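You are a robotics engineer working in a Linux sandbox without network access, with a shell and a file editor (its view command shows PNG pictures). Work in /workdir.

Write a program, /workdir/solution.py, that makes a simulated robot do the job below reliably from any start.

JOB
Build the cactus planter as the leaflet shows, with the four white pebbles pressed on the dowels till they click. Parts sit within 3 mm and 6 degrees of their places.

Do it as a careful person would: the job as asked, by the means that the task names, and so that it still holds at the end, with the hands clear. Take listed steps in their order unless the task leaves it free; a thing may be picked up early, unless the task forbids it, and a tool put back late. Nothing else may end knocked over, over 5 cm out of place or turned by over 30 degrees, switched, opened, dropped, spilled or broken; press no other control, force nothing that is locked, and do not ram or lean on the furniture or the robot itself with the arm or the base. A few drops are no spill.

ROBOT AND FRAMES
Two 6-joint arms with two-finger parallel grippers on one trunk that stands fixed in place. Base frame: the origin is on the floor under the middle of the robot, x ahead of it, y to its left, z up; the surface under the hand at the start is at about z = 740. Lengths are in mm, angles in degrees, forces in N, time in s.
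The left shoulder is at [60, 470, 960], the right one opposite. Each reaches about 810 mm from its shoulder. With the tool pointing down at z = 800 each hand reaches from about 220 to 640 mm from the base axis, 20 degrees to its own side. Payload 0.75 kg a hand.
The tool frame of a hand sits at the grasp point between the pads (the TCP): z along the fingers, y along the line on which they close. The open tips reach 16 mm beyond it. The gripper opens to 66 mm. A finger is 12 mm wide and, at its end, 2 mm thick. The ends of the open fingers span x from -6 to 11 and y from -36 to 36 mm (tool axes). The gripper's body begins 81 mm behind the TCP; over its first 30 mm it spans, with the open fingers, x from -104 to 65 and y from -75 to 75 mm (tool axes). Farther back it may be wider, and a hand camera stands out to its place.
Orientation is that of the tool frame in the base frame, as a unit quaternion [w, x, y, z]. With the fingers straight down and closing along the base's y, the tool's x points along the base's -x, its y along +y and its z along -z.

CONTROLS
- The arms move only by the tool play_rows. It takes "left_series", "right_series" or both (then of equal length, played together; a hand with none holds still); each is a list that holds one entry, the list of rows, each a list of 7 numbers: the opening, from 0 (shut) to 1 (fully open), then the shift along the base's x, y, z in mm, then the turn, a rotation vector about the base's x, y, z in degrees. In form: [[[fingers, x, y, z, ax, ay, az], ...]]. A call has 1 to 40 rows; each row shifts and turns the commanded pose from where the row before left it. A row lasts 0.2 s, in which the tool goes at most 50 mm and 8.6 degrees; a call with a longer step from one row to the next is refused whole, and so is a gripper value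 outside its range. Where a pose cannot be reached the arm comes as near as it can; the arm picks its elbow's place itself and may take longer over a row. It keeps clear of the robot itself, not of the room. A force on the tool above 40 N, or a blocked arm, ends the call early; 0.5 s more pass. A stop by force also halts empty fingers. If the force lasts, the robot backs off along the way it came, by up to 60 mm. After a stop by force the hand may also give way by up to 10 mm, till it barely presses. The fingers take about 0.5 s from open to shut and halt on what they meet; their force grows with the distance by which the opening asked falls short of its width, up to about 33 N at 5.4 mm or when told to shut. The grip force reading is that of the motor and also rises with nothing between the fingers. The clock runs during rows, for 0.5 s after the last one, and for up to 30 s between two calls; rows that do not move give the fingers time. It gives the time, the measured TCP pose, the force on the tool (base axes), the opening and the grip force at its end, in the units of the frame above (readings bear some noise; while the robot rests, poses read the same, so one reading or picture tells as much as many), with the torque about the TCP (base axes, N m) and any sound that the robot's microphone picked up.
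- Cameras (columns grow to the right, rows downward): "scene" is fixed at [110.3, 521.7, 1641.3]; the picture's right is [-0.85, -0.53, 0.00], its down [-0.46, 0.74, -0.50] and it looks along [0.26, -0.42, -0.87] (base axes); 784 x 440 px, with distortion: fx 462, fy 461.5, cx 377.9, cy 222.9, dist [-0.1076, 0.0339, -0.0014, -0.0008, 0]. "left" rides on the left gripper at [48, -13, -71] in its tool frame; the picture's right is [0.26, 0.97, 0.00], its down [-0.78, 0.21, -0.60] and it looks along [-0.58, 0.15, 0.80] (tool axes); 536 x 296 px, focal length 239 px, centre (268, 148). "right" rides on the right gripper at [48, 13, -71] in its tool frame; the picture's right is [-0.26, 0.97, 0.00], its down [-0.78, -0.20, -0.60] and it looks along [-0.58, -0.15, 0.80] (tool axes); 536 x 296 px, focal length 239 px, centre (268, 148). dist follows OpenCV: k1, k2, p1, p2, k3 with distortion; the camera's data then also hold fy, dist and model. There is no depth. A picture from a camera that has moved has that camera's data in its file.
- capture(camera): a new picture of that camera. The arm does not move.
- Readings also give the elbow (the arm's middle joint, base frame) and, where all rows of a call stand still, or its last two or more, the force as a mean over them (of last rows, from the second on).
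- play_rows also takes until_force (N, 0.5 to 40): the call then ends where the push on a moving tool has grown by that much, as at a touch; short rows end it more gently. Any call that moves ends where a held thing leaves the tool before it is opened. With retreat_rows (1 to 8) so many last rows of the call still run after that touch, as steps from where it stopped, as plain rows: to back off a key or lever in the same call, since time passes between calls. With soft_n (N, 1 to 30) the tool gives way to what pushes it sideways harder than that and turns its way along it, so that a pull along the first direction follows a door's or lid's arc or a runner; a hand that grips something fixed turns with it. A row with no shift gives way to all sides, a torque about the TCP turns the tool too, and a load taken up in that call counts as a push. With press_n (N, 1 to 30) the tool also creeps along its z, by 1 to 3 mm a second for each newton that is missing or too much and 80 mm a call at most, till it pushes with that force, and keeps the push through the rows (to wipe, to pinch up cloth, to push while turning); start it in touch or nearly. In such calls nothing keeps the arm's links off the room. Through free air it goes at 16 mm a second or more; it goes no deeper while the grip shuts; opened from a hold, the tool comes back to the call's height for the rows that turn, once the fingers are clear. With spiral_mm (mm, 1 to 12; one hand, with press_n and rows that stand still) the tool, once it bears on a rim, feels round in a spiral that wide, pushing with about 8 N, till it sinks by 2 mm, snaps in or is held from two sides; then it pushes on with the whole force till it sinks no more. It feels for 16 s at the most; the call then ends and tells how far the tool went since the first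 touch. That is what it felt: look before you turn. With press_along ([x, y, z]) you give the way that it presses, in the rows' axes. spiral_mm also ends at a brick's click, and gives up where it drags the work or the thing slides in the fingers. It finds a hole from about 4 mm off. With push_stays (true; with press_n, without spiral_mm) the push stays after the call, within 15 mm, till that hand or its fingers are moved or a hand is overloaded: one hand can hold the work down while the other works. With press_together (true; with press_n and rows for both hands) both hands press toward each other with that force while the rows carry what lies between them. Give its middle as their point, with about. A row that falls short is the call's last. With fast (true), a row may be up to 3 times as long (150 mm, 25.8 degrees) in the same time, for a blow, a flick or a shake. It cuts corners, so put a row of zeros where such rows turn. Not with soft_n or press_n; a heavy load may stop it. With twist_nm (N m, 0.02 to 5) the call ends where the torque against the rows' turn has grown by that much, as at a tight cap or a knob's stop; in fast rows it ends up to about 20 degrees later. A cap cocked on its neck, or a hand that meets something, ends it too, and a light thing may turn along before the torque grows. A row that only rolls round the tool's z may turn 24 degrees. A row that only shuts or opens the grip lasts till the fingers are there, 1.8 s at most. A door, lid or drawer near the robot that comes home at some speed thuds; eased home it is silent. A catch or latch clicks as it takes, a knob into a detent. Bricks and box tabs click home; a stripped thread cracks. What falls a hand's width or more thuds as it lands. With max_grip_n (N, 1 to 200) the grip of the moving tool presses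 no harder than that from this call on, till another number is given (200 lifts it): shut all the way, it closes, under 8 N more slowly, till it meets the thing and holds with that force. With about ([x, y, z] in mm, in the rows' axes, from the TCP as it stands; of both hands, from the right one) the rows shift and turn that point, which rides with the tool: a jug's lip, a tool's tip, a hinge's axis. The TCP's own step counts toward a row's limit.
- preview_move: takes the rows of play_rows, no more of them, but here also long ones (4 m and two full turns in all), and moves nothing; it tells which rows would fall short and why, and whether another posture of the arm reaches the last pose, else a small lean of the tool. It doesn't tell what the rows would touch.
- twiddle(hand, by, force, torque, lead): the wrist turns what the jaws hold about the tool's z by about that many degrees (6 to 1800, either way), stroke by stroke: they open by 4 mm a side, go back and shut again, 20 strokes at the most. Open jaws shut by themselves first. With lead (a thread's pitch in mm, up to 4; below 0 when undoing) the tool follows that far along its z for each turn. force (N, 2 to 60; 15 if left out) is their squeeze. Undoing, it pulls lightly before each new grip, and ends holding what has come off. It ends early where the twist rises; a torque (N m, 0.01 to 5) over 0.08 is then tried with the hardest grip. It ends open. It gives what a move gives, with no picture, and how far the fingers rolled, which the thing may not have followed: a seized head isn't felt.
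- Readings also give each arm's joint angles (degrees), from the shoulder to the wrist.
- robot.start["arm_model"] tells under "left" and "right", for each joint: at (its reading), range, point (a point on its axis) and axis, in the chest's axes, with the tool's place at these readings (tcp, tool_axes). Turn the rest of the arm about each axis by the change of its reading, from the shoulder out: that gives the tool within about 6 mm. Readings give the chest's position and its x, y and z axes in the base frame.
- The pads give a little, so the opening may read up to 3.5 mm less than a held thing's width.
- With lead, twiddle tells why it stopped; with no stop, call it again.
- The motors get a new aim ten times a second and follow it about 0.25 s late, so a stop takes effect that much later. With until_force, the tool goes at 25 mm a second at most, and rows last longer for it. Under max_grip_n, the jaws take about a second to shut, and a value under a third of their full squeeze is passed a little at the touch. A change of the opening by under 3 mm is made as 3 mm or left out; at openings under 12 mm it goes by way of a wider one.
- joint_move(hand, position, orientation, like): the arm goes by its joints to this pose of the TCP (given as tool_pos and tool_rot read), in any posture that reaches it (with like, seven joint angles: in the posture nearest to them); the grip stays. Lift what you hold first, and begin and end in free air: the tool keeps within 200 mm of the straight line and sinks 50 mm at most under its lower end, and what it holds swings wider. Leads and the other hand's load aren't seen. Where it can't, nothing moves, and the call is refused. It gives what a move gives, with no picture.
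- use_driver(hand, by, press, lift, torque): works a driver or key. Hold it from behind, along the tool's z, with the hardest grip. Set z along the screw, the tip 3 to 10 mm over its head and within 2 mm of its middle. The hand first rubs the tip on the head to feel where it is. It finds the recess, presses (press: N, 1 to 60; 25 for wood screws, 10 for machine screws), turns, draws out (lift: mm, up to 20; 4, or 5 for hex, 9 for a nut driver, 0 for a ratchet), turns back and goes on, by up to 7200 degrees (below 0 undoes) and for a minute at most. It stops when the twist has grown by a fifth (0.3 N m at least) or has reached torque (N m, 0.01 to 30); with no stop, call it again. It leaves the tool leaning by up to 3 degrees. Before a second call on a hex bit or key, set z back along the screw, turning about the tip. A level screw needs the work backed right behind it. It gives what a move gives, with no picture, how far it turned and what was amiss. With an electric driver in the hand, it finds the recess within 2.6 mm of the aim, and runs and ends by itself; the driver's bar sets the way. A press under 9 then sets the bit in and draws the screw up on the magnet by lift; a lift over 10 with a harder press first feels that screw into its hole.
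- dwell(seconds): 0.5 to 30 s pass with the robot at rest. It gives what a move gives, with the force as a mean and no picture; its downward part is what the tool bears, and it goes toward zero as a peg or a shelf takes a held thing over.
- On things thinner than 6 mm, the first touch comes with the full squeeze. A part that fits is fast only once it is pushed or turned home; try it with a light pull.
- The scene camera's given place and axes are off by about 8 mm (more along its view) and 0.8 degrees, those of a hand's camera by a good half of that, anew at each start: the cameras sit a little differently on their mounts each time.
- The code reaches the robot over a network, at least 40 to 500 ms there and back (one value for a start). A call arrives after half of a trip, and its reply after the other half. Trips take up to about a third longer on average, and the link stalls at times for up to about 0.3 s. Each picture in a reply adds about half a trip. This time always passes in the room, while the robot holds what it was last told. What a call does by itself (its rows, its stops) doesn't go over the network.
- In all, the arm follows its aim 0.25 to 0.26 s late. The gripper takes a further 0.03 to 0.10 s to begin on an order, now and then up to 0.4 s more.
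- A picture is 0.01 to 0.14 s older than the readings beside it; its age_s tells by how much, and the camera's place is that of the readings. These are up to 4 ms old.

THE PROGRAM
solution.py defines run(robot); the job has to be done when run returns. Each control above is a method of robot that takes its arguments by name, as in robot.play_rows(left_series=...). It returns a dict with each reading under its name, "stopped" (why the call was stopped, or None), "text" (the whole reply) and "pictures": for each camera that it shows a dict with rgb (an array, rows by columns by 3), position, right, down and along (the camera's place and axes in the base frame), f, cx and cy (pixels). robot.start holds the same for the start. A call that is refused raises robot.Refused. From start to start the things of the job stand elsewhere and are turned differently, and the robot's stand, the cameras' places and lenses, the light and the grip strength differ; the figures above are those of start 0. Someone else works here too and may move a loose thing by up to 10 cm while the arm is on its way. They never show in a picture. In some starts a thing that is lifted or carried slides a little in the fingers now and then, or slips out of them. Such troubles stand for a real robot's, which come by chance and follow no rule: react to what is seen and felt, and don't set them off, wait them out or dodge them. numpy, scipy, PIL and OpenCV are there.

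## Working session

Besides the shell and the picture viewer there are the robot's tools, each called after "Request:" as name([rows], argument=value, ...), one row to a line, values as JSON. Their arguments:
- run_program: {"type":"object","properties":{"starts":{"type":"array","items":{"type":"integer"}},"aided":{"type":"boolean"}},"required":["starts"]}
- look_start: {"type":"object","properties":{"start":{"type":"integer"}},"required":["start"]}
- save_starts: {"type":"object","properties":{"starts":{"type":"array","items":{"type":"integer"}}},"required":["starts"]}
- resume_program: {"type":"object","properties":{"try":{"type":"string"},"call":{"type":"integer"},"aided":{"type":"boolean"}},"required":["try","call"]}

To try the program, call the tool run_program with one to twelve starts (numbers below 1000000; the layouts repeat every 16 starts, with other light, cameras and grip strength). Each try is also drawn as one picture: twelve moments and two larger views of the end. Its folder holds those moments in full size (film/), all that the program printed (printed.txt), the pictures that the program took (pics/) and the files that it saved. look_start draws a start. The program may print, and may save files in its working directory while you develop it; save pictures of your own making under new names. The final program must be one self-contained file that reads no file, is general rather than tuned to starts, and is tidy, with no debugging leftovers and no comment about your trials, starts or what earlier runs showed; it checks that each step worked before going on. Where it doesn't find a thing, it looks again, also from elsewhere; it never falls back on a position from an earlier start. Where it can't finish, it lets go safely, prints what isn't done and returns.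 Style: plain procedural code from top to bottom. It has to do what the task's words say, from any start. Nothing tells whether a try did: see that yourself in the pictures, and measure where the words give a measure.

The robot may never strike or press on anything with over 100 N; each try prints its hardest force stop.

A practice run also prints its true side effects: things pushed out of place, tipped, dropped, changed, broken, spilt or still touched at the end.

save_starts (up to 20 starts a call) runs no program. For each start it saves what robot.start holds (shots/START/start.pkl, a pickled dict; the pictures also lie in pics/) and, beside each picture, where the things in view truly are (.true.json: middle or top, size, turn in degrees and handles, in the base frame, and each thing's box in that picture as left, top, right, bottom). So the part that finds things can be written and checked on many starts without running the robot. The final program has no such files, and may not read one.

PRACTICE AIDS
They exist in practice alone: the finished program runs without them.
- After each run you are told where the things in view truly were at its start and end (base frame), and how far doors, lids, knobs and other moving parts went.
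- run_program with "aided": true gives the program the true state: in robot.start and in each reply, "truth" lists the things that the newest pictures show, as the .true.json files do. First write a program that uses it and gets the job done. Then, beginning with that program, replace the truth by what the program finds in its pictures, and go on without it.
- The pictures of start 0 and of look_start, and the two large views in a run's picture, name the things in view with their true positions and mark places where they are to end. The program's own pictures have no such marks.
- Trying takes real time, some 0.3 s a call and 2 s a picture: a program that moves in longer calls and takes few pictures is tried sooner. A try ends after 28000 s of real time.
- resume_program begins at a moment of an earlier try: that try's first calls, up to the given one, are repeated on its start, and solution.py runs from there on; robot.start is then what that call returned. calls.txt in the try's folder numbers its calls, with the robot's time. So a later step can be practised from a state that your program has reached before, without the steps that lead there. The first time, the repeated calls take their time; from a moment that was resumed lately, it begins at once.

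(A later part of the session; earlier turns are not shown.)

```bash
cd /workdir && cat src/p4_*.py
```

```text
# ---------------------------------------------------------------- what is known

ARM_DOUBT = np.r_[np.array([1.0, 0.6, 0.8, 2.4, 1.5, 2.0]) * DEG,  # joint offsets
                  np.full(3, 0.4 * DEG), 4, 4, 4,  # camera mount
                  np.full(3, 0.25 * DEG), 4, 3, 2,  # shoulder
                  1, 1]  # upper arm and forearm
VIEW_DOUBT = np.r_[np.full(3, 0.06 * DEG), np.full(3, 0.25)]
SIZE_DOUBT = 0.3  # how far a whole outline may lie outside or inside the shape
GLARE = 0.12  # pixels by which the bright side of an edge spreads over the dark side


def new_world(robot):
    """The unknowns are both arms' calibration and every thing's pose.

    spread is their covariance, drift how far they have been moved since it was last updated."""
    doubt = np.r_[ARM_DOUBT, ARM_DOUBT, np.ones(6 * 22)]
    world = SimpleNamespace(robot=robot, arms={hand: new_arm(hand) for hand in HANDS}, things=[],
                            spread=np.diag(doubt**2), drift=np.zeros(len(doubt)), clutter=np.full((1, 1), TABLE))
    for i, arm in enumerate(world.arms.values()):
        arm.slot = slice(20 * i, 20 * i + 20)
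    note(world, robot.start)
    return world


def doubts(across, height, lean, yaw):
    """Standard deviations of a pose, from mm and degrees."""
    return np.array([lean * DEG, lean * DEG, yaw * DEG, across, across, height])


def loosen(world, thing, doubt):
    """Forgets how well the thing's pose was known."""
    world.spread[thing.slot, :] = world.spread[:, thing.slot] = world.drift[thing.slot] = 0
    world.spread[thing.slot, thing.slot] = np.diag(doubt**2)


def add_thing(world, kind, pose, doubt):
    """A thing's pose is given in the frame of its holder: the room, an arm's tool or another thing."""
    first = min(set(range(40, len(world.spread), 6)) - {thing.slot.start for thing in world.things})
    thing = SimpleNamespace(kind=kind, pose=pose, holder=None, slot=slice(first, first + 6))
    world.things.append(thing)
    loosen(world, thing, doubt)
    return thing


def holder_frame(thing, view=None):
    if thing.holder is None:
        return np.eye(4)
    if not hasattr(thing.holder, "hand"):
        return pose_of(thing.holder, view)
    if view is not None and view.arm is thing.holder:
        return tool_at(view.arm.true, view.joints)
    return tool_of(thing.holder)


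def pose_of(thing, view=None):
    return holder_frame(thing, view) @ thing.pose


# ---------------------------------------------------------------- pictures

def new_view(arm, picture):
    camera = pose_from(np.array([picture[way] for way in ("right", "down", "along")]).T, picture["position"])
    return SimpleNamespace(arm=arm, joints=joints_for(arm.stated, camera @ inverse(arm.stated.mount)),
                           opening=arm.opening, rgb=np.ascontiguousarray(picture["rgb"], np.uint8),
                           focus=picture["f"], middle=np.array([picture["cx"], picture["cy"]]) - 0.5)


def camera_of(view):
    return tool_at(view.arm.true, view.joints) @ view.arm.true.mount


def pixels_of(view, camera, points):
    """Where points show in the picture; those behind the camera fall far outside it."""
    seen = (points - camera[:3, 3]) @ camera[:3, :3]
    pixels = seen[..., :2] / np.maximum(seen[..., 2:], 1) * view.focus + view.middle
    return np.where(seen[..., 2:] > 15, pixels, -1e4)


def pixel_rays(view, camera, stride):
    rows, columns = np.mgrid[0:view.rgb.shape[0]:stride, 0:view.rgb.shape[1]:stride]
    pixels = np.c_[columns.ravel(), rows.ravel()] + (stride - 1) / 2
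    return np.c_[(pixels - view.middle) / view.focus, np.ones(len(pixels))] @ camera[:3, :3].T, rows.shape


def sample(image, pixels):
    """The image's values at an array of pixels with two leading axes; 0 outside it."""
    pixels = np.clip(pixels, -100, 2000).astype(np.float32)
    return cv2.remap(image, pixels[..., 0], pixels[..., 1], cv2.INTER_LINEAR)


def mask_fingers(view, margin=1.0):
    """view.clear becomes 1 where the fingers leave the picture free."""
    rays, shape = pixel_rays(view, view.arm.true.mount, 4)
    clear = np.ones(len(rays), np.float32)
    for side, pieces in FINGERS.items():
        for piece in pieces:
            hits = hit_distances(piece, shift(y=side * view.opening / 2), view.arm.true.mount[:3, 3], rays, margin)
            clear[np.isfinite(hits)] = 0
    view.clear = cv2.resize(clear.reshape(shape), view.rgb.shape[1::-1])


# hue in degrees, its tolerance, and the least saturation
HUES = {"blue": (152, 32, 0.16), "orange": (-37, 17, 0.36), "red": (2, 17, 0.3), "pink": (29, 13, 0.35),
        "yellow": (-83, 12, 0.42), "lime": (-107, 12, 0.27), "green": (-127, 13, 0.24), "teal": (-151, 14, 0.22),
        "wood": (-60, 14, 0.31)}


def ramp(values, zero, one):
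    return np.clip((values - zero) / (one - zero), 0, 1)


def table_colour(views):
    """The colour that the bare table has in one camera."""
    grid = np.stack(np.meshgrid(np.arange(320, 620, 8), np.arange(-500, 500, 8), [TABLE]), -1)[:, :, 0]
    colours = []
    for view in views:
        pixels = pixels_of(view, camera_of(view), grid)
        colours.append(sample(view.rgb, pixels)[sample(view.clear, pixels) > 0.99])
    colours = np.concatenate(colours).astype(float) + 1
    warmth = colours[:, 0] / colours[:, 2]
    colours = colours[(warmth > 1.08) & (warmth < 1.7) & (colours[:, 1] > 90)]
    if len(colours) < 500:
        raise Trouble("the table is not to be seen")
    unclipped = colours[colours.max(1) < 250]
    return np.median(unclipped if len(unclipped) > 200 else colours, 0)


def paint(view):
    """view.maps tells for each colour how much each pixel looks like it, from 0 to 255."""
    smooth = cv2.GaussianBlur(view.rgb.astype(np.float32), (0, 0), 0.7)
    red, green, blue = cv2.split(np.log(smooth / view.arm.table_colour.astype(np.float32) + 0.04))
    across, upward = red - green + 0.09, blue - green - 0.17
    hue, saturation = np.degrees(np.arctan2(upward, across)), np.hypot(across, upward)
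    light = np.maximum(red, np.maximum(green, blue - 0.17))
    maps = {name: ramp(abs((hue - middle + 180) % 360 - 180), 1.3 * width, 0.7 * width)
            * ramp(saturation, 0.8 * least, 1.2 * least) for name, (middle, width, least) in HUES.items()}
    maps["blue"] *= ramp(light, -1.1, -0.7)
    maps["dark"] = np.maximum(ramp(light, -0.45, -0.75) * (1 - maps["orange"]), maps["red"])
    maps["white"] = ramp(saturation, 0.18, 0.09) * ramp(light, -0.6, -0.3)
    table = ramp(np.hypot(red - green, blue - green), 0.12, 0.06) * ramp(light, -0.8, -0.5)
    maps["pebble"] = 0.4 * maps["white"] + 0.6 * ramp(blue, -0.4, 0.6)
    maps["bare"] = np.maximum(table, ramp(smooth[..., 1], 235, 248))
    grain = cv2.GaussianBlur(abs(green - cv2.medianBlur(green, 5)), (0, 0), 4)
    maps["gravel"] = ramp(grain, 0.006, 0.018) * ramp(cv2.GaussianBlur(saturation, (0, 0), 3), 0.3, 0.22) \
        * ramp(cv2.GaussianBlur(light, (0, 0), 3), -0.7, -0.4)
    view.maps = {name: (values * 255).astype(np.uint8) for name, values in maps.items()}


# ---------------------------------------------------------------- fitting outlines

def hidden(world, view, eye, points):
    """Which points lie behind a known thing."""
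    out = np.zeros(len(points), bool)
    for thing in world.things:
        pose = pose_of(thing, view)
        for piece in SHAPES[thing.kind]:
            out |= hit_distances(piece, pose, eye, points - eye, -0.3) < 0.995
    return out


def outline(world, view, things):
    """Visible points on the outlines of the things, with the outward direction in the picture."""
    camera = camera_of(view)
    eye = camera[:3, 3]
    parts = []
    for number, thing in enumerate(things):
        pose = pose_of(thing, view)
        local_eye = apply(inverse(pose), eye)
        for piece in SHAPES[thing.kind]:
            facing = np.einsum("nij,nj->ni", piece.faces, local_eye - piece.points) > 0
            rim = facing[:, 0] != facing[:, 1]
            points, ways = piece.points[rim], piece.ways[rim]
            outward = np.cross(ways, points - local_eye)
            outward *= (np.sign(((points - piece.centre) * outward).sum(1)) / length(outward))[:, None]
            points = points + piece.rounding * (outward - piece.faces[rim].sum(1))
            parts.append((np.full(len(points), number), np.full(len(points), COLOURS.index(piece.colour)), points,
                          apply(pose, points), ways @ pose[:3, :3].T, outward @ pose[:3, :3].T))
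    owner, colour, local, points, ways, outward = map(np.concatenate, zip(*parts))
    pixels = pixels_of(view, camera, points)
    keep = sample(view.clear, pixels[None])[0] > 0.5
    keep[keep] = ~hidden(world, view, eye, points[keep])
    normals = (outward @ camera[:3, :3])[:, :2]
    span = np.minimum(length(pixels_of(view, camera, points + ways) - pixels), 20)
    scale = view.focus / length(points - eye)
    return SimpleNamespace(owner=owner[keep], colour=colour[keep], local=local[keep], pixels=pixels[keep],
                           normals=normals[keep] / length(normals[keep])[:, None], span=span[keep], scale=scale[keep])


def find_edges(world, view, things, reach):
    """Looks up to reach pixels to both sides of each outline point for the true edge.

    Far searches go by where the piece's colour ends, near ones by the sharpest change there."""
    edges = outline(world, view, things)
    rows = np.arange(len(edges.owner))
    edges.off, edges.trust = np.zeros(len(rows)), np.zeros(len(rows))
    if not len(rows):
        return edges
    stride, width = max(0.5, reach / 12), 5
    steps = int(reach / stride) + width + 1
    offsets = np.arange(-steps, steps + 1) * stride
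    inner = slice(width, -width)
    lines = edges.pixels[:, None] + edges.normals[:, None] * offsets[:, None]
    beside = edges.normals[:, None, ::-1] * [1, -1]
    colours = sum(sample(view.rgb, lines + beside * k).astype(np.float32) for k in (-1, 0, 1)) / 3
    change = (np.roll(colours, -1, 1) - np.roll(colours, 1, 1))[:, inner]
    contrast = length(change)
    ends = np.zeros(contrast.shape, np.float32)
    for index in np.unique(edges.colour):
        name, own = COLOURS[index], edges.colour == index
        if name == "hole":
            contrast[own] = np.maximum(change[own].sum(2), 0) / np.sqrt(3)
        if name in view.maps:
            step = np.r_[np.ones(width), 0, -np.ones(width)][None] / width / 255
            ends[own] = cv2.filter2D(sample(view.maps[name], lines[own]), cv2.CV_32F, step)[:, inner]
        else:
            ends[own] = np.minimum(contrast[own] / 40, 1)
    clear = cv2.erode(sample(view.clear, lines), np.ones((1, 7)))[:, inner] > 0.6
    signal = ends if reach > 4 else contrast
    peaks = (signal >= np.roll(signal, 1, 1)) & (signal >= np.roll(signal, -1, 1)) & clear
    peaks[:, [0, -1]] = False
    strength = peaks * (ends if reach > 4 else contrast * np.clip(ends + 0.2, 0, 1))
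    best = np.clip((strength * np.exp(-0.5 * (offsets[inner] / reach) ** 2)).argmax(1), 1, signal.shape[1] - 2)
    low, peak, high = (signal[rows, best + k] for k in (-1, 0, 1))
    edges.off = offsets[inner][best] + stride * np.clip((high - low) / (4 * peak - 2 * low - 2 * high + 1e-3), -1, 1)
    edges.off += GLARE * np.sign(change[rows, best].sum(1))
    edges.trust = ramp(strength[rows, best], *((0.2, 0.6) if reach > 4 else (1.5, 7)))
    edges.span *= clear[:, clear.shape[1] // 2]
    return edges


def influence(world, view, thing, origin):
    """How each unknown, and last the view's own error, moves the thing against the camera."""
    arm = view.arm
    out = np.zeros((6, len(world.spread) + 6))
    out[:, -6:] = twists(camera_of(view), origin)
    own = out[:, arm.slot]
    own[:, 6:12] = -out[:, -6:]
    while True:
        frame = holder_frame(thing, view).copy()
        frame[:3, 3] = pose_of(thing, view)[:3, 3]
        out[:, thing.slot] = twists(frame, origin)
        if thing.holder is None or hasattr(thing.holder, "hand"):
            break
        thing = thing.holder
    if thing.holder is arm:
        out[:, -6:] = 0
        return out
    links = arm_links(arm.true, view.joints)
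    own[:, :6] = -joint_twists(arm.true, view.joints, origin)
    own[:, 12:18] = -twists(arm.true.shoulder, origin)
    own[3:, 18:] = -np.c_[links[1][:3, 2], links[2][:3, 0]]
    return out


def misfits(view, camera, pose, edges, rows):
    """How far outline points lie outside their edges, and how that grows as the thing moves."""
    points = apply(pose, edges.local[rows])
    seen = (points - camera[:3, 3]) @ camera[:3, :3]
    normals = edges.normals[rows]
    slopes = seen[:, :2] / seen[:, 2:]
    errors = ((slopes * view.focus + view.middle - edges.pixels[rows]) * normals).sum(1) - edges.off[rows]
    pull = (np.c_[normals, -(normals * slopes).sum(1)] * view.focus / seen[:, 2:]) @ camera[:3, :3].T
    return errors, np.c_[np.cross(points - pose[:3, 3], pull), pull]


def solve_out(matrix, vector, doubt):
    """Normal equations without their last unknowns, which have this doubt."""
    n = len(matrix) - len(doubt)
    gain = np.linalg.solve(matrix[n:, n:] + np.diag(doubt**-2.0), matrix[n:, :n]).T
    return matrix[:n, :n] - gain @ matrix[n:, :n], vector[:n] - gain @ vector[n:]


def view_equations(world, view, things, edges, blur):
    camera = camera_of(view)
    size = len(world.spread) + 6
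    matrix, vector = np.zeros((size, size)), np.zeros(size)
    for number, thing in enumerate(things):
        rows = (edges.owner == number) & (edges.trust > 0)
        if rows.sum() < 4:
            continue
        pose = pose_of(thing, view)
        errors, slopes = misfits(view, camera, pose, edges, rows)
        weights = edges.trust[rows] * np.minimum(edges.span[rows] / 3, 1) / (1 + (errors / (1.6 * blur)) ** 2) ** 2 / blur**2
        slopes = np.c_[slopes, slopes, edges.scale[rows]]
        shape_doubt = np.r_[np.full(3, 0.1 / length(CORNERS[thing.kind]).max()), np.full(3, 0.1), SIZE_DOUBT]
        small, side = solve_out(slopes.T @ (slopes * weights[:, None]), slopes.T @ (weights * errors), shape_doubt)
        moves = influence(world, view, thing, pose[:3, 3])
        matrix += moves.T @ small @ moves
        vector += moves.T @ side
    return solve_out(matrix, vector, VIEW_DOUBT)


def take_step(world, step):
    world.drift += step
    for arm in world.arms.values():
        build, change = arm.true, step[arm.slot]
        build.offsets = build.offsets + change[:6]
        build.mount = build.mount @ nudge(change[6:12])
        build.shoulder = build.shoulder @ nudge(change[12:18])
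        build.upper += change[18]
        build.fore += change[19]
    for thing in world.things:
        place = thing.pose[:3, 3] + step[thing.slot][3:]
        thing.pose = nudge(step[thing.slot]) @ thing.pose
        thing.pose[:3, 3] = place


def adjust(world, views, things, reaches, learn=True):
    """Fits the calibration and the things' poses to the edges in the views, from coarse to fine."""
    prior = np.linalg.inv(world.spread)
    for reach in reaches:
        found = [find_edges(world, view, things, reach) for view in views]
        for blur in (reach / 2, reach / 3):
            matrix, vector = prior.copy(), prior @ world.drift
            for view, edges in zip(views, found):
                more_matrix, more_vector = view_equations(world, view, things, edges, blur)
                matrix += more_matrix
                vector += more_vector
            take_step(world, -np.linalg.solve(matrix, vector))
    if learn:
        spread = np.linalg.inv(matrix)
        world.spread = (spread + spread.T) / 2
        world.drift[:] = 0


def support(world, views, thing):
    """The length, in pixels, of the thing's visible outline, and the share of it that lies on edges."""
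    seen = matched = 0.0
    for view in views:
        edges = find_edges(world, view, [thing], 2.5)
        seen += edges.span.sum()
        matched += (edges.span * edges.trust * ramp(abs(edges.off) / np.maximum(1, 0.7 * edges.scale), 1.6, 0.6)).sum()
    return seen, matched / max(seen, 1)


def snapshot(world):
    return (world.spread.copy(), world.drift.copy(), [(arm, copy(arm.true)) for arm in world.arms.values()],
            [(thing, thing.pose, thing.holder) for thing in world.things])


def restore(world, saved):
    spread, drift, builds, things = saved
    world.spread, world.drift = spread.copy(), drift.copy()
    world.things = [thing for thing, _, _ in things]
    for arm, build in builds:
        arm.true = copy(build)
    for thing, pose, holder in things:
        thing.pose, thing.holder = pose, holder
```

```bash
cd /workdir && cat src/p5_*.py src/p6_*.py
```

```text
# ---------------------------------------------------------------- finding things

CELL = 3.0
WHOLE_TABLE = (200, 740, -660, 660)
BOARDS = ("slat board", "cactus board")
CACTI = ("flat cactus", "round cactus", "tall cactus")
KIT = {"base": 1, "bed": 1, "long slat": 4, "short slat": 2, **dict.fromkeys(CACTI, 1), "pebble": 4}
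# the colour map that shows a thing from above, its size there, and heights at which to look for it
TOPS = {"base": ("orange", 196, 106, [756]), "bed": ("gravel", 140, 50, [796]),
        "long slat": ("dark", 190, 22, [756]), "short slat": ("red", 100, 22, [756]),
        "pebble": ("pebble", 20, 20, [757]), "round cactus": ("lime", 24, 24, [760, 776]),
        "tall cactus": ("green", 19, 19, [755, 785]), "flat cactus": ("teal", 19, 19, [753, 780])}


def grid_of(region, z):
    xs, ys = np.meshgrid(np.arange(region[0], region[1], CELL), np.arange(region[2], region[3], CELL), indexing="ij")
    return np.dstack([xs, ys, np.full(xs.shape, z)]).astype(np.float32)


def covered(view, things):
    """A mask of the pixels that these things fill."""
    camera = camera_of(view)
    mask = np.zeros(view.rgb.shape[:2], np.uint8)
    for thing in things:
        pose = pose_of(thing, view)
        for piece in SHAPES[thing.kind]:
            pixels = pixels_of(view, camera, apply(pose, piece.corners))
            if pixels.min() > -1e4:
                cv2.fillConvexPoly(mask, cv2.convexHull(pixels.round().astype(np.int32)), 1)
    return cv2.dilate(mask, np.ones((5, 5))) > 0


def from_above(views, images, grid):
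    """The images' weighted sum at the points of a level grid, and the sum of the weights."""
    out = np.zeros(grid.shape[:2] + (2,), np.float32)
    for view, image in zip(views, images):
        camera = camera_of(view).astype(np.float32)
        pixels = pixels_of(view, camera, grid)
        squared = (grid[..., 0] - camera[0, 3]) ** 2 + (grid[..., 1] - camera[1, 3]) ** 2
        height = max(camera[2, 3] - grid[0, 0, 2], 1)
        weight = sample(view.clear, pixels) * (height**2 / (squared + height**2)) ** 3 * min(300 / height, 1.2) ** 2
        out[..., 0] += sample(image, pixels) * weight / 255
        out[..., 1] += weight
    return out


def box_contrast(above, size_x, size_y, yaw):
    """How much more of the colour lies in a turned box around each cell than just outside it."""
    half = int(np.hypot(size_x, size_y) / 2 / CELL) + 5
    xs, ys = np.mgrid[-half:half + 1, -half:half + 1] * CELL
    along = abs(xs * np.cos(yaw) + ys * np.sin(yaw)) - size_x / 2
    across = abs(ys * np.cos(yaw) - xs * np.sin(yaw)) - size_y / 2
    means = []
    for zone in (np.maximum(along, across) < 0, (along < 0) & (abs(across - 6) < 4.5), (across < 0) & (abs(along - 6) < 4.5)):
        means.append(cv2.filter2D(above, -1, (zone / zone.sum()).astype(np.float32), borderType=cv2.BORDER_CONSTANT))
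    inside, sides, ends = (mean[..., 0] / (mean[..., 1] + 0.02) for mean in means)
    return (inside - (sides + ends) / 2) * ramp(means[0][..., 1], 0.1, 0.5)


def candidates(world, views, kind, region, count):
    """The likeliest places of a thing of this kind: score, point and yaw."""
    colour, size_x, size_y, heights = TOPS[kind]
    parts = [thing for thing in world.things if thing.kind in KIT and thing.kind != "base"]
    images = [view.maps[colour] * ~covered(view, parts) if kind != "pebble" else view.maps[colour] for view in views]
    yaws = [0.0] if size_x < 30 else np.arange(0, 180, 5 if size_x > 3 * size_y else 7.5) * DEG
    trials, scores = [], []
    for z in heights:
        grid = grid_of(region, z)
        above = from_above(views, images, grid)
        seen = ramp(above[..., 1], 0.02, 0.2)
        above = np.dstack([above[..., 0] / (above[..., 1] + 1e-3) * seen, seen])
        trials += [(z, yaw) for yaw in yaws]
        scores += [box_contrast(above, size_x, size_y, yaw) for yaw in yaws]
    score, which = np.max(scores, 0), np.argmax(scores, 0)
    score[height_at(world.clutter, grid) > TABLE] = 0
    found = []
    while len(found) < count and score.max() > 0.04:
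        cell = np.unravel_index(score.argmax(), score.shape)
        z, yaw = trials[which[cell]]
        found.append((score[cell], np.array([*grid[cell][:2], z], float), yaw))
        near = apply(inverse(flat_pose(*found[-1][1], yaw)), grid)
        score[(abs(near[..., 0]) < size_x / 2 + 12) & (abs(near[..., 1]) < size_y / 2 + 9)] = 0
    return found


def height_at(heights, points):
    """Looks points up in a map of the whole table."""
    rows = np.clip(((points[..., 0] - WHOLE_TABLE[0]) / CELL + 0.5).astype(int), 0, heights.shape[0] - 1)
    columns = np.clip(((points[..., 1] - WHOLE_TABLE[2]) / CELL + 0.5).astype(int), 0, heights.shape[1] - 1)
    return heights[rows, columns]


def ground_under(world, points):
    """The height of the table, board or base plate under each point."""
    points = np.atleast_2d(points)
    ground = np.full(len(points), TABLE)
    for thing in world.things:
        if thing.kind in BOARDS or thing.kind == "base":
            pose, corners = pose_of(thing), SHAPES[thing.kind][0].corners
            over = (abs(apply(inverse(pose), points)[:, :2]) < corners.max(0)[:2]).all(1)
            ground[over] = pose[2, 3] + corners[:, 2].max()
    return ground


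def set_down(world, kind, pose):
    """The pose raised or lowered until the thing rests on the ground under its middle."""
    if kind in BOARDS or kind == "base":
        return shift(z=TABLE + (PLATE / 2 if kind == "base" else 4) - pose[2, 3]) @ pose
    return shift(z=ground_under(world, pose[:3, 3])[0] - apply(pose, CORNERS[kind])[:, 2].min()) @ pose


def ways_to_lie(kind, yaw):
    """Groups of turns in which such a thing comes to rest, the usual first, each with its doubt."""
    level, loose = doubts(6, 0.3, 0.2, 20), doubts(6, 4, 12, 20)
    around = np.arange(0, 360, 45) * DEG
    if kind.endswith("slat"):
        return [[(turn(2, yaw), doubts(6, 5, 8, 6))],
                [(turn(2, yaw) @ turn(0, roll * DEG), doubts(6, 5, 12, 6)) for roll in (-35, 35, 90)]]
    if kind == "pebble":
        level = doubts(6, 0.3, 0.2, 0.1)
        return [[(np.eye(4), level), (turn(0, np.pi), level)]
                + [(turn(2, angle) @ turn(0, np.pi / 2), doubts(6, 0.7, 4, 25)) for angle in around]]
    if kind in CACTI:
        tilts = (75, 115) if kind == "round cactus" else (90,)
        return [[(turn(2, angle), level) for angle in around[:4]],
                [(turn(2, angle) @ turn(0, tilt * DEG), loose) for angle in around for tilt in tilts]]
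    return [[(turn(2, yaw), level)]]


def nearest_views(views, point, count):
    """The views that show the point largest and from above."""
    def merit(view):
        camera = camera_of(view)
        ring = point + circle(8) * 15
        return sample(view.clear, pixels_of(view, camera, ring)[None]).mean() / length(camera[:3, 3] - point)
    ranked = sorted(views, key=merit, reverse=True)
    return [view for view in ranked[:count] if merit(view) > 0]


def recognise(world, views, kind, point, yaw):
    """Tries the ways in which the thing may lie at the point: the best one's support, pose and doubt."""
    views = nearest_views(views, point, 6)
    saved = snapshot(world)
    best = (-np.inf, 0.0, None, None)
    scale = max([view.focus / length(camera_of(view)[:3, 3] - point) for view in views], default=1)
    for group in ways_to_lie(kind, yaw):
        for rotation, doubt in group:
            thing = add_thing(world, kind, set_down(world, kind, shift(*point) @ rotation), doubt)
            adjust(world, views, [thing], [7 * scale, 4.5 * scale, 3, 2], learn=False)
            seen, share = support(world, views, thing)
            merit = seen * (share - 0.4)
            if seen > 40 and merit > best[0]:
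                best = (merit, share, thing.pose, doubt)
            restore(world, saved)
        if best[1] > 0.8:
            break
    return best[1:]


def overlaps(world, kind, pose):
    """Whether a thing there would lie within one that is known."""
    points = apply(pose, np.r_[np.zeros((1, 3)), SHAPES[kind][0].corners * 0.3])
    for thing in world.things:
        planes = SHAPES[thing.kind][0].planes
        depth = (apply(inverse(pose_of(thing)), points) @ planes[:, :3].T + planes[:, 3]).max(1)
        if (depth < -1).mean() > 0.4:
            return True
    return False


def discover(world, views, kind, count, region=WHOLE_TABLE):
    """Adds up to count things of this kind that the views show and that are not yet known."""
    added = []
    for score, point, yaw in candidates(world, views, kind, region, count + 4):
        if len(added) == count:
            break
        share, pose, doubt = recognise(world, views, kind, point, yaw)
        if share > 0.5 and not overlaps(world, kind, pose):
            added.append(add_thing(world, kind, pose, doubt))
            added[-1].share, added[-1].score = share, score
    return added


def map_clutter(world, views):
    """The heights of whatever is on the table but not of the kit, as far as no view shows bare table through it."""
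    images = [np.where(covered(view, world.things), 255, view.maps["bare"]).astype(np.uint8) for view in views]
    filled = grid_of(WHOLE_TABLE, 0)[..., 0] > 340
    heights = np.full(filled.shape, TABLE, np.float32)
    for z in np.arange(TABLE + 10, TABLE + 200, 25):
        above = from_above(views, images, grid_of(WHOLE_TABLE, z))
        filled &= above[..., 0] <= 0.3 * above[..., 1]
        filled = cv2.morphologyEx(filled.astype(np.uint8), cv2.MORPH_OPEN, np.ones((11, 11))) > 0
        heights[filled] = z + 20
    world.clutter = cv2.dilate(heights, np.ones((5, 5)))


def blue_patches(views):
    """The middles of the two largest blue patches, the left one first, with yaws of at most 45 degrees."""
    grid = grid_of(WHOLE_TABLE, TABLE + 8)
    above = from_above(views, [view.maps["blue"] for view in views], grid)
    blue = above[..., 0] / (above[..., 1] + 0.02)
    filled = cv2.morphologyEx(blue, cv2.MORPH_CLOSE, np.ones((15, 15))) > 0.5
    labels = cv2.connectedComponents(cv2.morphologyEx(filled.astype(np.uint8), cv2.MORPH_OPEN, np.ones((21, 21))))[1]
    found = []
    for _ in BOARDS:
        mean = cv2.blur(blue, (75, 75), borderType=cv2.BORDER_CONSTANT) * (labels > 0)
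        cell = np.unravel_index(mean.argmax(), mean.shape)
        if mean[cell] < 0.25:
            raise Trouble("the two boards are not to be seen")
        patch = (labels == labels[cell]) & (length(grid - grid[cell]) < 195)
        middle, _, angle = cv2.minAreaRect(np.ascontiguousarray(grid[patch][:, :2]))
        found.append((np.array([*middle, TABLE]), ((angle + 45) % 90 - 45) * DEG))
        blue[patch] = labels[patch] = 0
    return sorted(found, key=lambda patch: -patch[0][1])


def calibrate(world, views):
    """Finds both arms' true geometry from the boards and the base, which are large enough to find without it."""
    for view in views:
        mask_fingers(view, 5)
    for arm in world.arms.values():
        arm.table_colour = table_colour([view for view in views if view.arm is arm])
    for view in views:
        paint(view)
    orange = candidates(world, views, "base", WHOLE_TABLE, 1)
    if not orange:
        raise Trouble("the base is not to be seen")
    places = blue_patches(views) + [orange[0][1:]]
    blank, trials = snapshot(world), []
    for quarters in ((1, 1, 0), (0, 1, 0), (1, 0, 0), (0, 0, 0)):
        restore(world, blank)
        for kind, (point, yaw), quarter in zip((*BOARDS, "base"), places, quarters):
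            pose = set_down(world, kind, flat_pose(*point, yaw - quarter * np.pi / 2))
            add_thing(world, kind, pose, doubts(20, 0.05, 0.02, 10))
        adjust(world, views, world.things, [50, 40, 30, 24, 18, 14, 10, 7, 5, 3], learn=False)
        trials.append((min(support(world, views, thing)[1] for thing in world.things), snapshot(world)))
        if trials[-1][0] > 0.7:
            break
    restore(world, max(trials, key=lambda trial: trial[0])[1])
    for view in views:
        mask_fingers(view)
    board = world.things[1]
    ways, shares = (board.pose, board.pose @ turn(2, np.pi)), []
    for board.pose in ways:
        shares.append(support(world, views, board)[1])
    board.pose = ways[np.argmax(shares)]
    adjust(world, views, world.things, [3, 2])
    world.trials = np.round([t[0] for t in trials], 2)


# ---------------------------------------------------------------- room for the hand

def box_points(xs, ys, zs):
    """Points on the front and the sides of a box in the tool frame."""
    front = [[x, y, zs[0]] for x in np.linspace(*xs) for y in np.linspace(*ys)]
    return np.array(front + [[x, y, z] for x, y, _ in front for z in zs[1:] if x in xs[:2] or y in ys[:2]])


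BODY_POINTS = np.vstack([box_points((-104, 65, 9), (-75, 75, 8), (-81, -111)),
                         box_points((30, 70, 3), (-36, 36, 4), (-66,)),
                         box_points((-55, 55, 3), (-55, 55, 3), (-150, -200, -240))])
FINGER_POINTS = np.vstack([piece.points[::2] for piece in FINGERS[1]] + [FINGERS[1][0].corners])


def finger_points(opening):
    one = FINGER_POINTS + [0, opening / 2, 0]
    return np.vstack([one, one * [1, -1, 1]])


def height_map(world, without=()):
    """The height of the table and of all that lies on it."""
    grid = grid_of(WHOLE_TABLE, TABLE).astype(float)
    heights = np.broadcast_to(world.clutter, grid.shape[:2]).astype(np.float32)
    for thing in world.things:
        if any(thing is other for other in without):
            continue
        pose = pose_of(thing)
        near = length(grid[..., :2] - pose[:2, 3]) < length(CORNERS[thing.kind]).max() + CELL
        eye = pose[:3, 3] + 1e5 * UP
        for piece in SHAPES[thing.kind]:
            tops = eye[2] + hit_distances(piece, pose, eye, grid[near] - eye, 0.01) * (TABLE - eye[2])
            heights[near] = np.maximum(heights[near], tops)
    return heights


def widened(heights, cells):
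    return cv2.dilate(heights, cv2.getStructuringElement(cv2.MORPH_ELLIPSE, (2 * cells + 1,) * 2))


def headroom(heights, tools, points):
    """For each tool pose, the least height of these tool points over the map."""
    places = points @ np.swapaxes(tools[:, :3, :3], 1, 2) + tools[:, None, :3, 3]
    return (places[..., 2] - height_at(heights, places)).min(1)


def crowding(maps, tools, width):
    """A cost for how close the hand comes to the surroundings while it holds or frees a thing this wide."""
    around, everything = maps
    fingers = np.vstack([finger_points(width), finger_points(min(width + 2 * SPARE, FULL_OPENING))])
    body = headroom(widened(everything, 3), tools, BODY_POINTS)
    cost = np.where(body > 3, 2 * ramp(body, 18, 3), np.inf)
    for cells, penalty in ((3, 0.7), (2, 1.5), (1, 4), (0, np.inf)):
        cost[headroom(widened(around, cells), tools, fingers) < 1] += penalty
    return cost


def strain(arm, tools):
    """A cost for how near to its limits the arm comes at these tool poses."""
    joints = joints_for(arm.true, tools)
    margins = np.minimum(joints - JOINT_LOW, JOINT_HIGH - joints)
    cost = ramp(margins, np.array([30, 7, 48, 110, 25, 30]) * DEG, 0) ** 2 @ [1.5, 1.5, 4, 1.5, 1.5, 1.5]
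    crammed = length(tools[..., :2, 3] - 100 * tools[..., :2, 2] - arm.true.shoulder[:2, 3])
    return np.where((margins.min(-1) > 0) & (crammed > 160), cost + 3 * ramp(crammed, 240, 160), np.inf)


# ---------------------------------------------------------------- grasps

SPARE = 8.0
TILTS = np.arange(-56, 57, 7) * DEG
MOST_ROLL = 12 * DEG


def pinches(thing):
    """Where the thing may be pinched: point and closing line in its own frame, width, depth of the tips, cost."""
    kind, up = thing.kind, pose_of(thing)[2, :3]
    if kind.endswith("slat"):
        spots = (0, -22, 22, -44, 44) if kind == "long slat" else (0, -15, 15)
        return [((x, 0, 0), (0, 1, 0), 22, 3.5 + 8 * max(abs(up[1]) - 0.1, 0), abs(x) / 18) for x in spots]
    if kind == "bed":
        return [((x, 0, BED[2] / 2 - 4), (0, 1, 0), BED[1], 6.5, abs(x) / 10) for x in (0, -15, 15)]
    if kind == "base":
        return [((x, y, 30), way, 8, 15, 0) for x, y in DOWELS for way in circle(24)[:12]]
    ways = circle(24)[:12] if abs(up[2]) > 0.93 else [np.cross(up, UP) / length(up[:2])]
    slant = 5 if kind == "flat cactus" else 0.7 if kind in CACTI else 0
    return [((0, 0, 0), way, np.ptp(SHAPES[kind][0].corners @ way), 10 if kind in CACTI else 7.5,
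             slant * abs(way[0]) ** 1.5) for way in ways]


def grasps(world, thing, maps):
    """Poses of the tool that pinches the thing; holds are the same in the frame of the thing once it is gripped."""
    pose = pose_of(thing)
    ground = widened(maps[0], 1)
    parts = []
    for point, way, width, depth, cost in pinches(thing):
        centre, closing = apply(pose, point), pose[:3, :3] @ way
        across = shift(*centre) @ turn(2, np.arctan2(closing[1], closing[0]) - np.pi / 2)
        roll = np.arcsin(closing[2])
        rolled = across @ turn(0, np.clip(roll, -MOST_ROLL, MOST_ROLL) * (abs(roll) > 9 * DEG))
        gripped = rolled @ turn(0, -roll) @ inverse(across) @ pose
        tools = np.concatenate([rolled @ turn(2, flip) @ turn(1, TILTS) for flip in (0, np.pi)])
        tools = tools @ TOOL_DOWN @ shift(-PAD_X, 0, -2)
        fingers = finger_points(min(width + 2 * SPARE, FULL_OPENING))
        tips = (fingers @ tools[:, 2, :3].T).min(0) + tools[:, 2, 3]
        rise = np.maximum(np.maximum(centre[2] - depth - tips, 2.5 - headroom(ground, tools, fingers)), 0)
        tools[:, 2, 3] += rise
        shallow = ramp(centre[2] - tips - rise, min(depth, 7), 0.3 * depth)
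        tilts = np.tile(TILTS, 2) + 25 * DEG * (thing.kind in CACTI)
        costs = np.where(shallow < 1, cost + 3 * shallow + (tilts / (30 * DEG)) ** 2, np.inf)
        parts.append((tools, inverse(gripped) @ tools, np.tile(point, (len(tools), 1)), np.full(len(tools), width), costs))
    tools, holds, points, widths, costs = map(np.concatenate, zip(*parts))
    return SimpleNamespace(tools=tools, holds=holds, points=points, widths=widths,
                           costs=costs + crowding(maps, tools, widths.max()))


def best_ending(arm, around, holds, costs, width, goals, goal_costs):
    """The least cost of bringing a thing, held in one of these ways, to a goal; with that hold's and goal's number."""
    ends = goals[None] @ holds[:, None]
    totals = (costs[:, None] + goal_costs + strain(arm, ends)).ravel()
    best = (np.inf, 0, 0)
    for some in np.array_split(np.argsort(totals), len(totals) // 150 + 1):
        if totals[some[0]] >= best[0]:
            break
        full = totals[some] + crowding((around, around), ends.reshape(-1, 4, 4)[some], width)
        best = min(best, (full.min(), *divmod(some[full.argmin()], len(goals))))
    return best


def best_way(world, thing, goals, goal_costs):
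    """The cheapest way to take the thing and bring it to one of the goal poses; its cost may be infinite."""
    maps = height_map(world, [thing]), height_map(world)
    options = grasps(world, thing, maps)
    way = SimpleNamespace(thing=thing, cost=np.inf)
    for arm in world.arms.values():
        detour = length(joints_for(arm.true, options.tools) - arm.joints)
        costs = options.costs + strain(arm, options.tools) + 0.1 * detour
        usable = np.flatnonzero(np.isfinite(costs))
        if len(usable):
            cost, i, j = best_ending(arm, maps[0], options.holds[usable], costs[usable], options.widths.max(), goals, goal_costs)
            if cost < way.cost:
                i = usable[i]
                way = SimpleNamespace(thing=thing, cost=cost, arm=arm, tool=options.tools[i], hold=options.holds[i],
                                      point=options.points[i], width=options.widths[i], goal=goals[j])
    return way


# ---------------------------------------------------------------- where the parts belong

def seat(stage, kind, x, y, z, yaw=0.0):
    return SimpleNamespace(stage=stage, kind=kind, pose=flat_pose(x, y, z + PLATE / 2, yaw), thing=None)


def leaflet():
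    """The seats of all parts in the frame of the base."""
    x, y = DOWELS[0]
    seats = [seat(0, "long slat", 0, side * y, 0.5 * SLAT) for side in (-1, 1)]
    seats += [seat(1, "short slat", side * x, 0, 1.5 * SLAT, np.pi / 2) for side in (-1, 1)]
    seats += [seat(2, "long slat", 0, side * y, 2.5 * SLAT) for side in (-1, 1)]
    seats += [seat(3, "pebble", *dowel, 3 * SLAT + PEBBLE / 2) for dowel in DOWELS]
    seats += [seat(4, "bed", 0, 0, BED[2] / 2)]
    for place, kind in enumerate(("round cactus", "tall cactus", "flat cactus")):
        seats.append(seat(5, kind, (place - 1) * HOLE_PITCH, 0, BED[2] - SHAPES[kind][0].corners[:, 2].min()))
    return seats


def likenesses(kind):
    """The turns after which a thing looks the same, or nearly so at a cost."""
    if kind.endswith("slat"):
        return np.array([turn(2, yaw) @ turn(0, roll) for yaw in (0, np.pi) for roll in (0, np.pi)]), np.zeros(4)
    if kind in ("bed", "base", "flat cactus"):
        return turn(2, [0, np.pi]), np.zeros(2)
    yaws = np.arange(24) * 15 * DEG
    return turn(2, yaws), (kind != "pebble") * 6.0 * (abs(np.sin(yaws)) > 0.01)


def goals_at(kind, poses):
    turns, costs = likenesses(kind)
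    return np.concatenate([pose @ turns for pose in poses]), np.tile(costs, len(poses))


# ---------------------------------------------------------------- where to build and where to put things aside

def outline_points(kind, margin):
    """Level points all over a thing's footprint and this far around it."""
    half = abs(CORNERS[kind]).max(0)[:2] + margin
    xs, ys = (np.linspace(-size, size, int(size / 5) + 2) for size in half)
    return np.array([[x, y, 0] for x in xs for y in ys])


def tilt_needed(arm, points, ways=None):
    """A cost for how far the tool must tilt, along these level ways or else outward, to reach the points."""
    out = points[..., :2] - arm.true.shoulder[:2, 3]
    ways = out / length(out)[..., None] if ways is None else ways[..., :2]
    ways = ways * np.sign((ways * out).sum(-1))[..., None]
    cost = np.full(out.shape[:-1], 12.0)
    for tilt in np.arange(48, -1, -6):
        spare = 590 - tilt**2 / 100 - length(out - WRIST_TO_TCP * np.sin(tilt * DEG) * ways)
        cost = np.where(spare > 0, np.minimum(cost, (tilt / 28) ** 2 + ramp(spare, 40, 0)), cost)
    return cost


def site_costs(world, sites):
    """For each pose of the base, how hard it is to bring all loose parts there."""
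    total = np.zeros(len(sites))
    for thing in loose_parts(world):
        seats = [seat for seat in world.seats if seat.kind == thing.kind]
        poses = np.array([sites @ seat.pose for seat in seats])
        ways = None if thing.kind == "pebble" else poses[..., :3, 0]
        costs = []
        for arm in world.arms.values():
            place = tilt_needed(arm, poses[..., :3, 3], ways)
            pick = tilt_needed(arm, thing.pose[:3, 3], thing.pose[:3, 0] if thing.kind.endswith("slat") else None)
            costs.append(place + 3 * (pick > 5))
        total += np.min(costs, 0).mean(0)
    return total


def loose_parts(world):
    return [thing for thing in world.things if thing.holder is None and thing.kind in KIT and thing.kind != "base"]


def swept(start, ends, points, margin):
    """Which points the base comes within margin of on its straight way to each end: ends by points."""
    spin = np.arctan2(ends[:, 1, 0], ends[:, 0, 0]) - yaw_of(start)
    spin = (spin + np.pi) % (2 * np.pi) - np.pi
    out = np.zeros((len(ends), len(points)), bool)
    for share in np.linspace(0.1, 1, 10):
        yaws = (yaw_of(start) + share * spin)[:, None]
        away = points[None, :, :2] - (start[:2, 3] + share * (ends[:, :2, 3] - start[:2, 3]))[:, None]
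        along = abs(away[..., 0] * np.cos(yaws) + away[..., 1] * np.sin(yaws)) - 98
        across = abs(away[..., 1] * np.cos(yaws) - away[..., 0] * np.sin(yaws)) - 53
        out |= np.hypot(np.maximum(along, 0), np.maximum(across, 0)) < margin * min(1, 0.2 + 1.6 * share)
    return out


def in_the_way(world, thing, sites):
    pose = pose_of(thing)
    points = apply(pose, SHAPES[thing.kind][0].points[::4 if thing.kind in BOARDS else 8])
    points = points[length(points[:, :2] - world.base.pose[:2, 3]) < 400]
    return swept(world.base.pose, sites, points, 8 if thing.kind in BOARDS else 18).any(1)


def ranked_sites(world):
    """Poses to which the base might be dragged, the best first, with their costs."""
    start = world.base.pose
    sites = np.array([start] + [flat_pose(x, y, start[2, 3], yaw_of(start) + spin * DEG) for x in range(350, 540, 15)
                                for y in range(-150, 151, 15) for spin in range(-60, 61, 15)])
    moved, turned = length(sites[:, :2, 3] - start[:2, 3]), length(sites[:, :2, 0] - start[:2, 0])
    costs = site_costs(world, sites) + 1.5 * (moved > 0) + moved / 150 + 2 * turned
    corners = CORNERS["base"] @ np.swapaxes(sites[:, :3, :3], 1, 2) + sites[:, None, :3, 3]
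    costs[1:][((corners[1:, :, 0] < FRONT_EDGE) | (height_at(world.clutter, corners[1:]) > TABLE)).any(1)] = np.inf
    for thing in world.things:
        if thing is not world.base and thing.holder is None:
            rows = np.flatnonzero(costs[1:] < costs[0]) + 1
            toll = np.inf if thing.kind in (*BOARDS, "bed") else 5 if thing.kind in CACTI else 2
            costs[rows[in_the_way(world, thing, sites[rows])]] += toll
    order = np.argsort(costs)
    order = order[costs[order] <= costs[0]]
    return sites[order], costs[order]


FRONT_EDGE = 300.0
```

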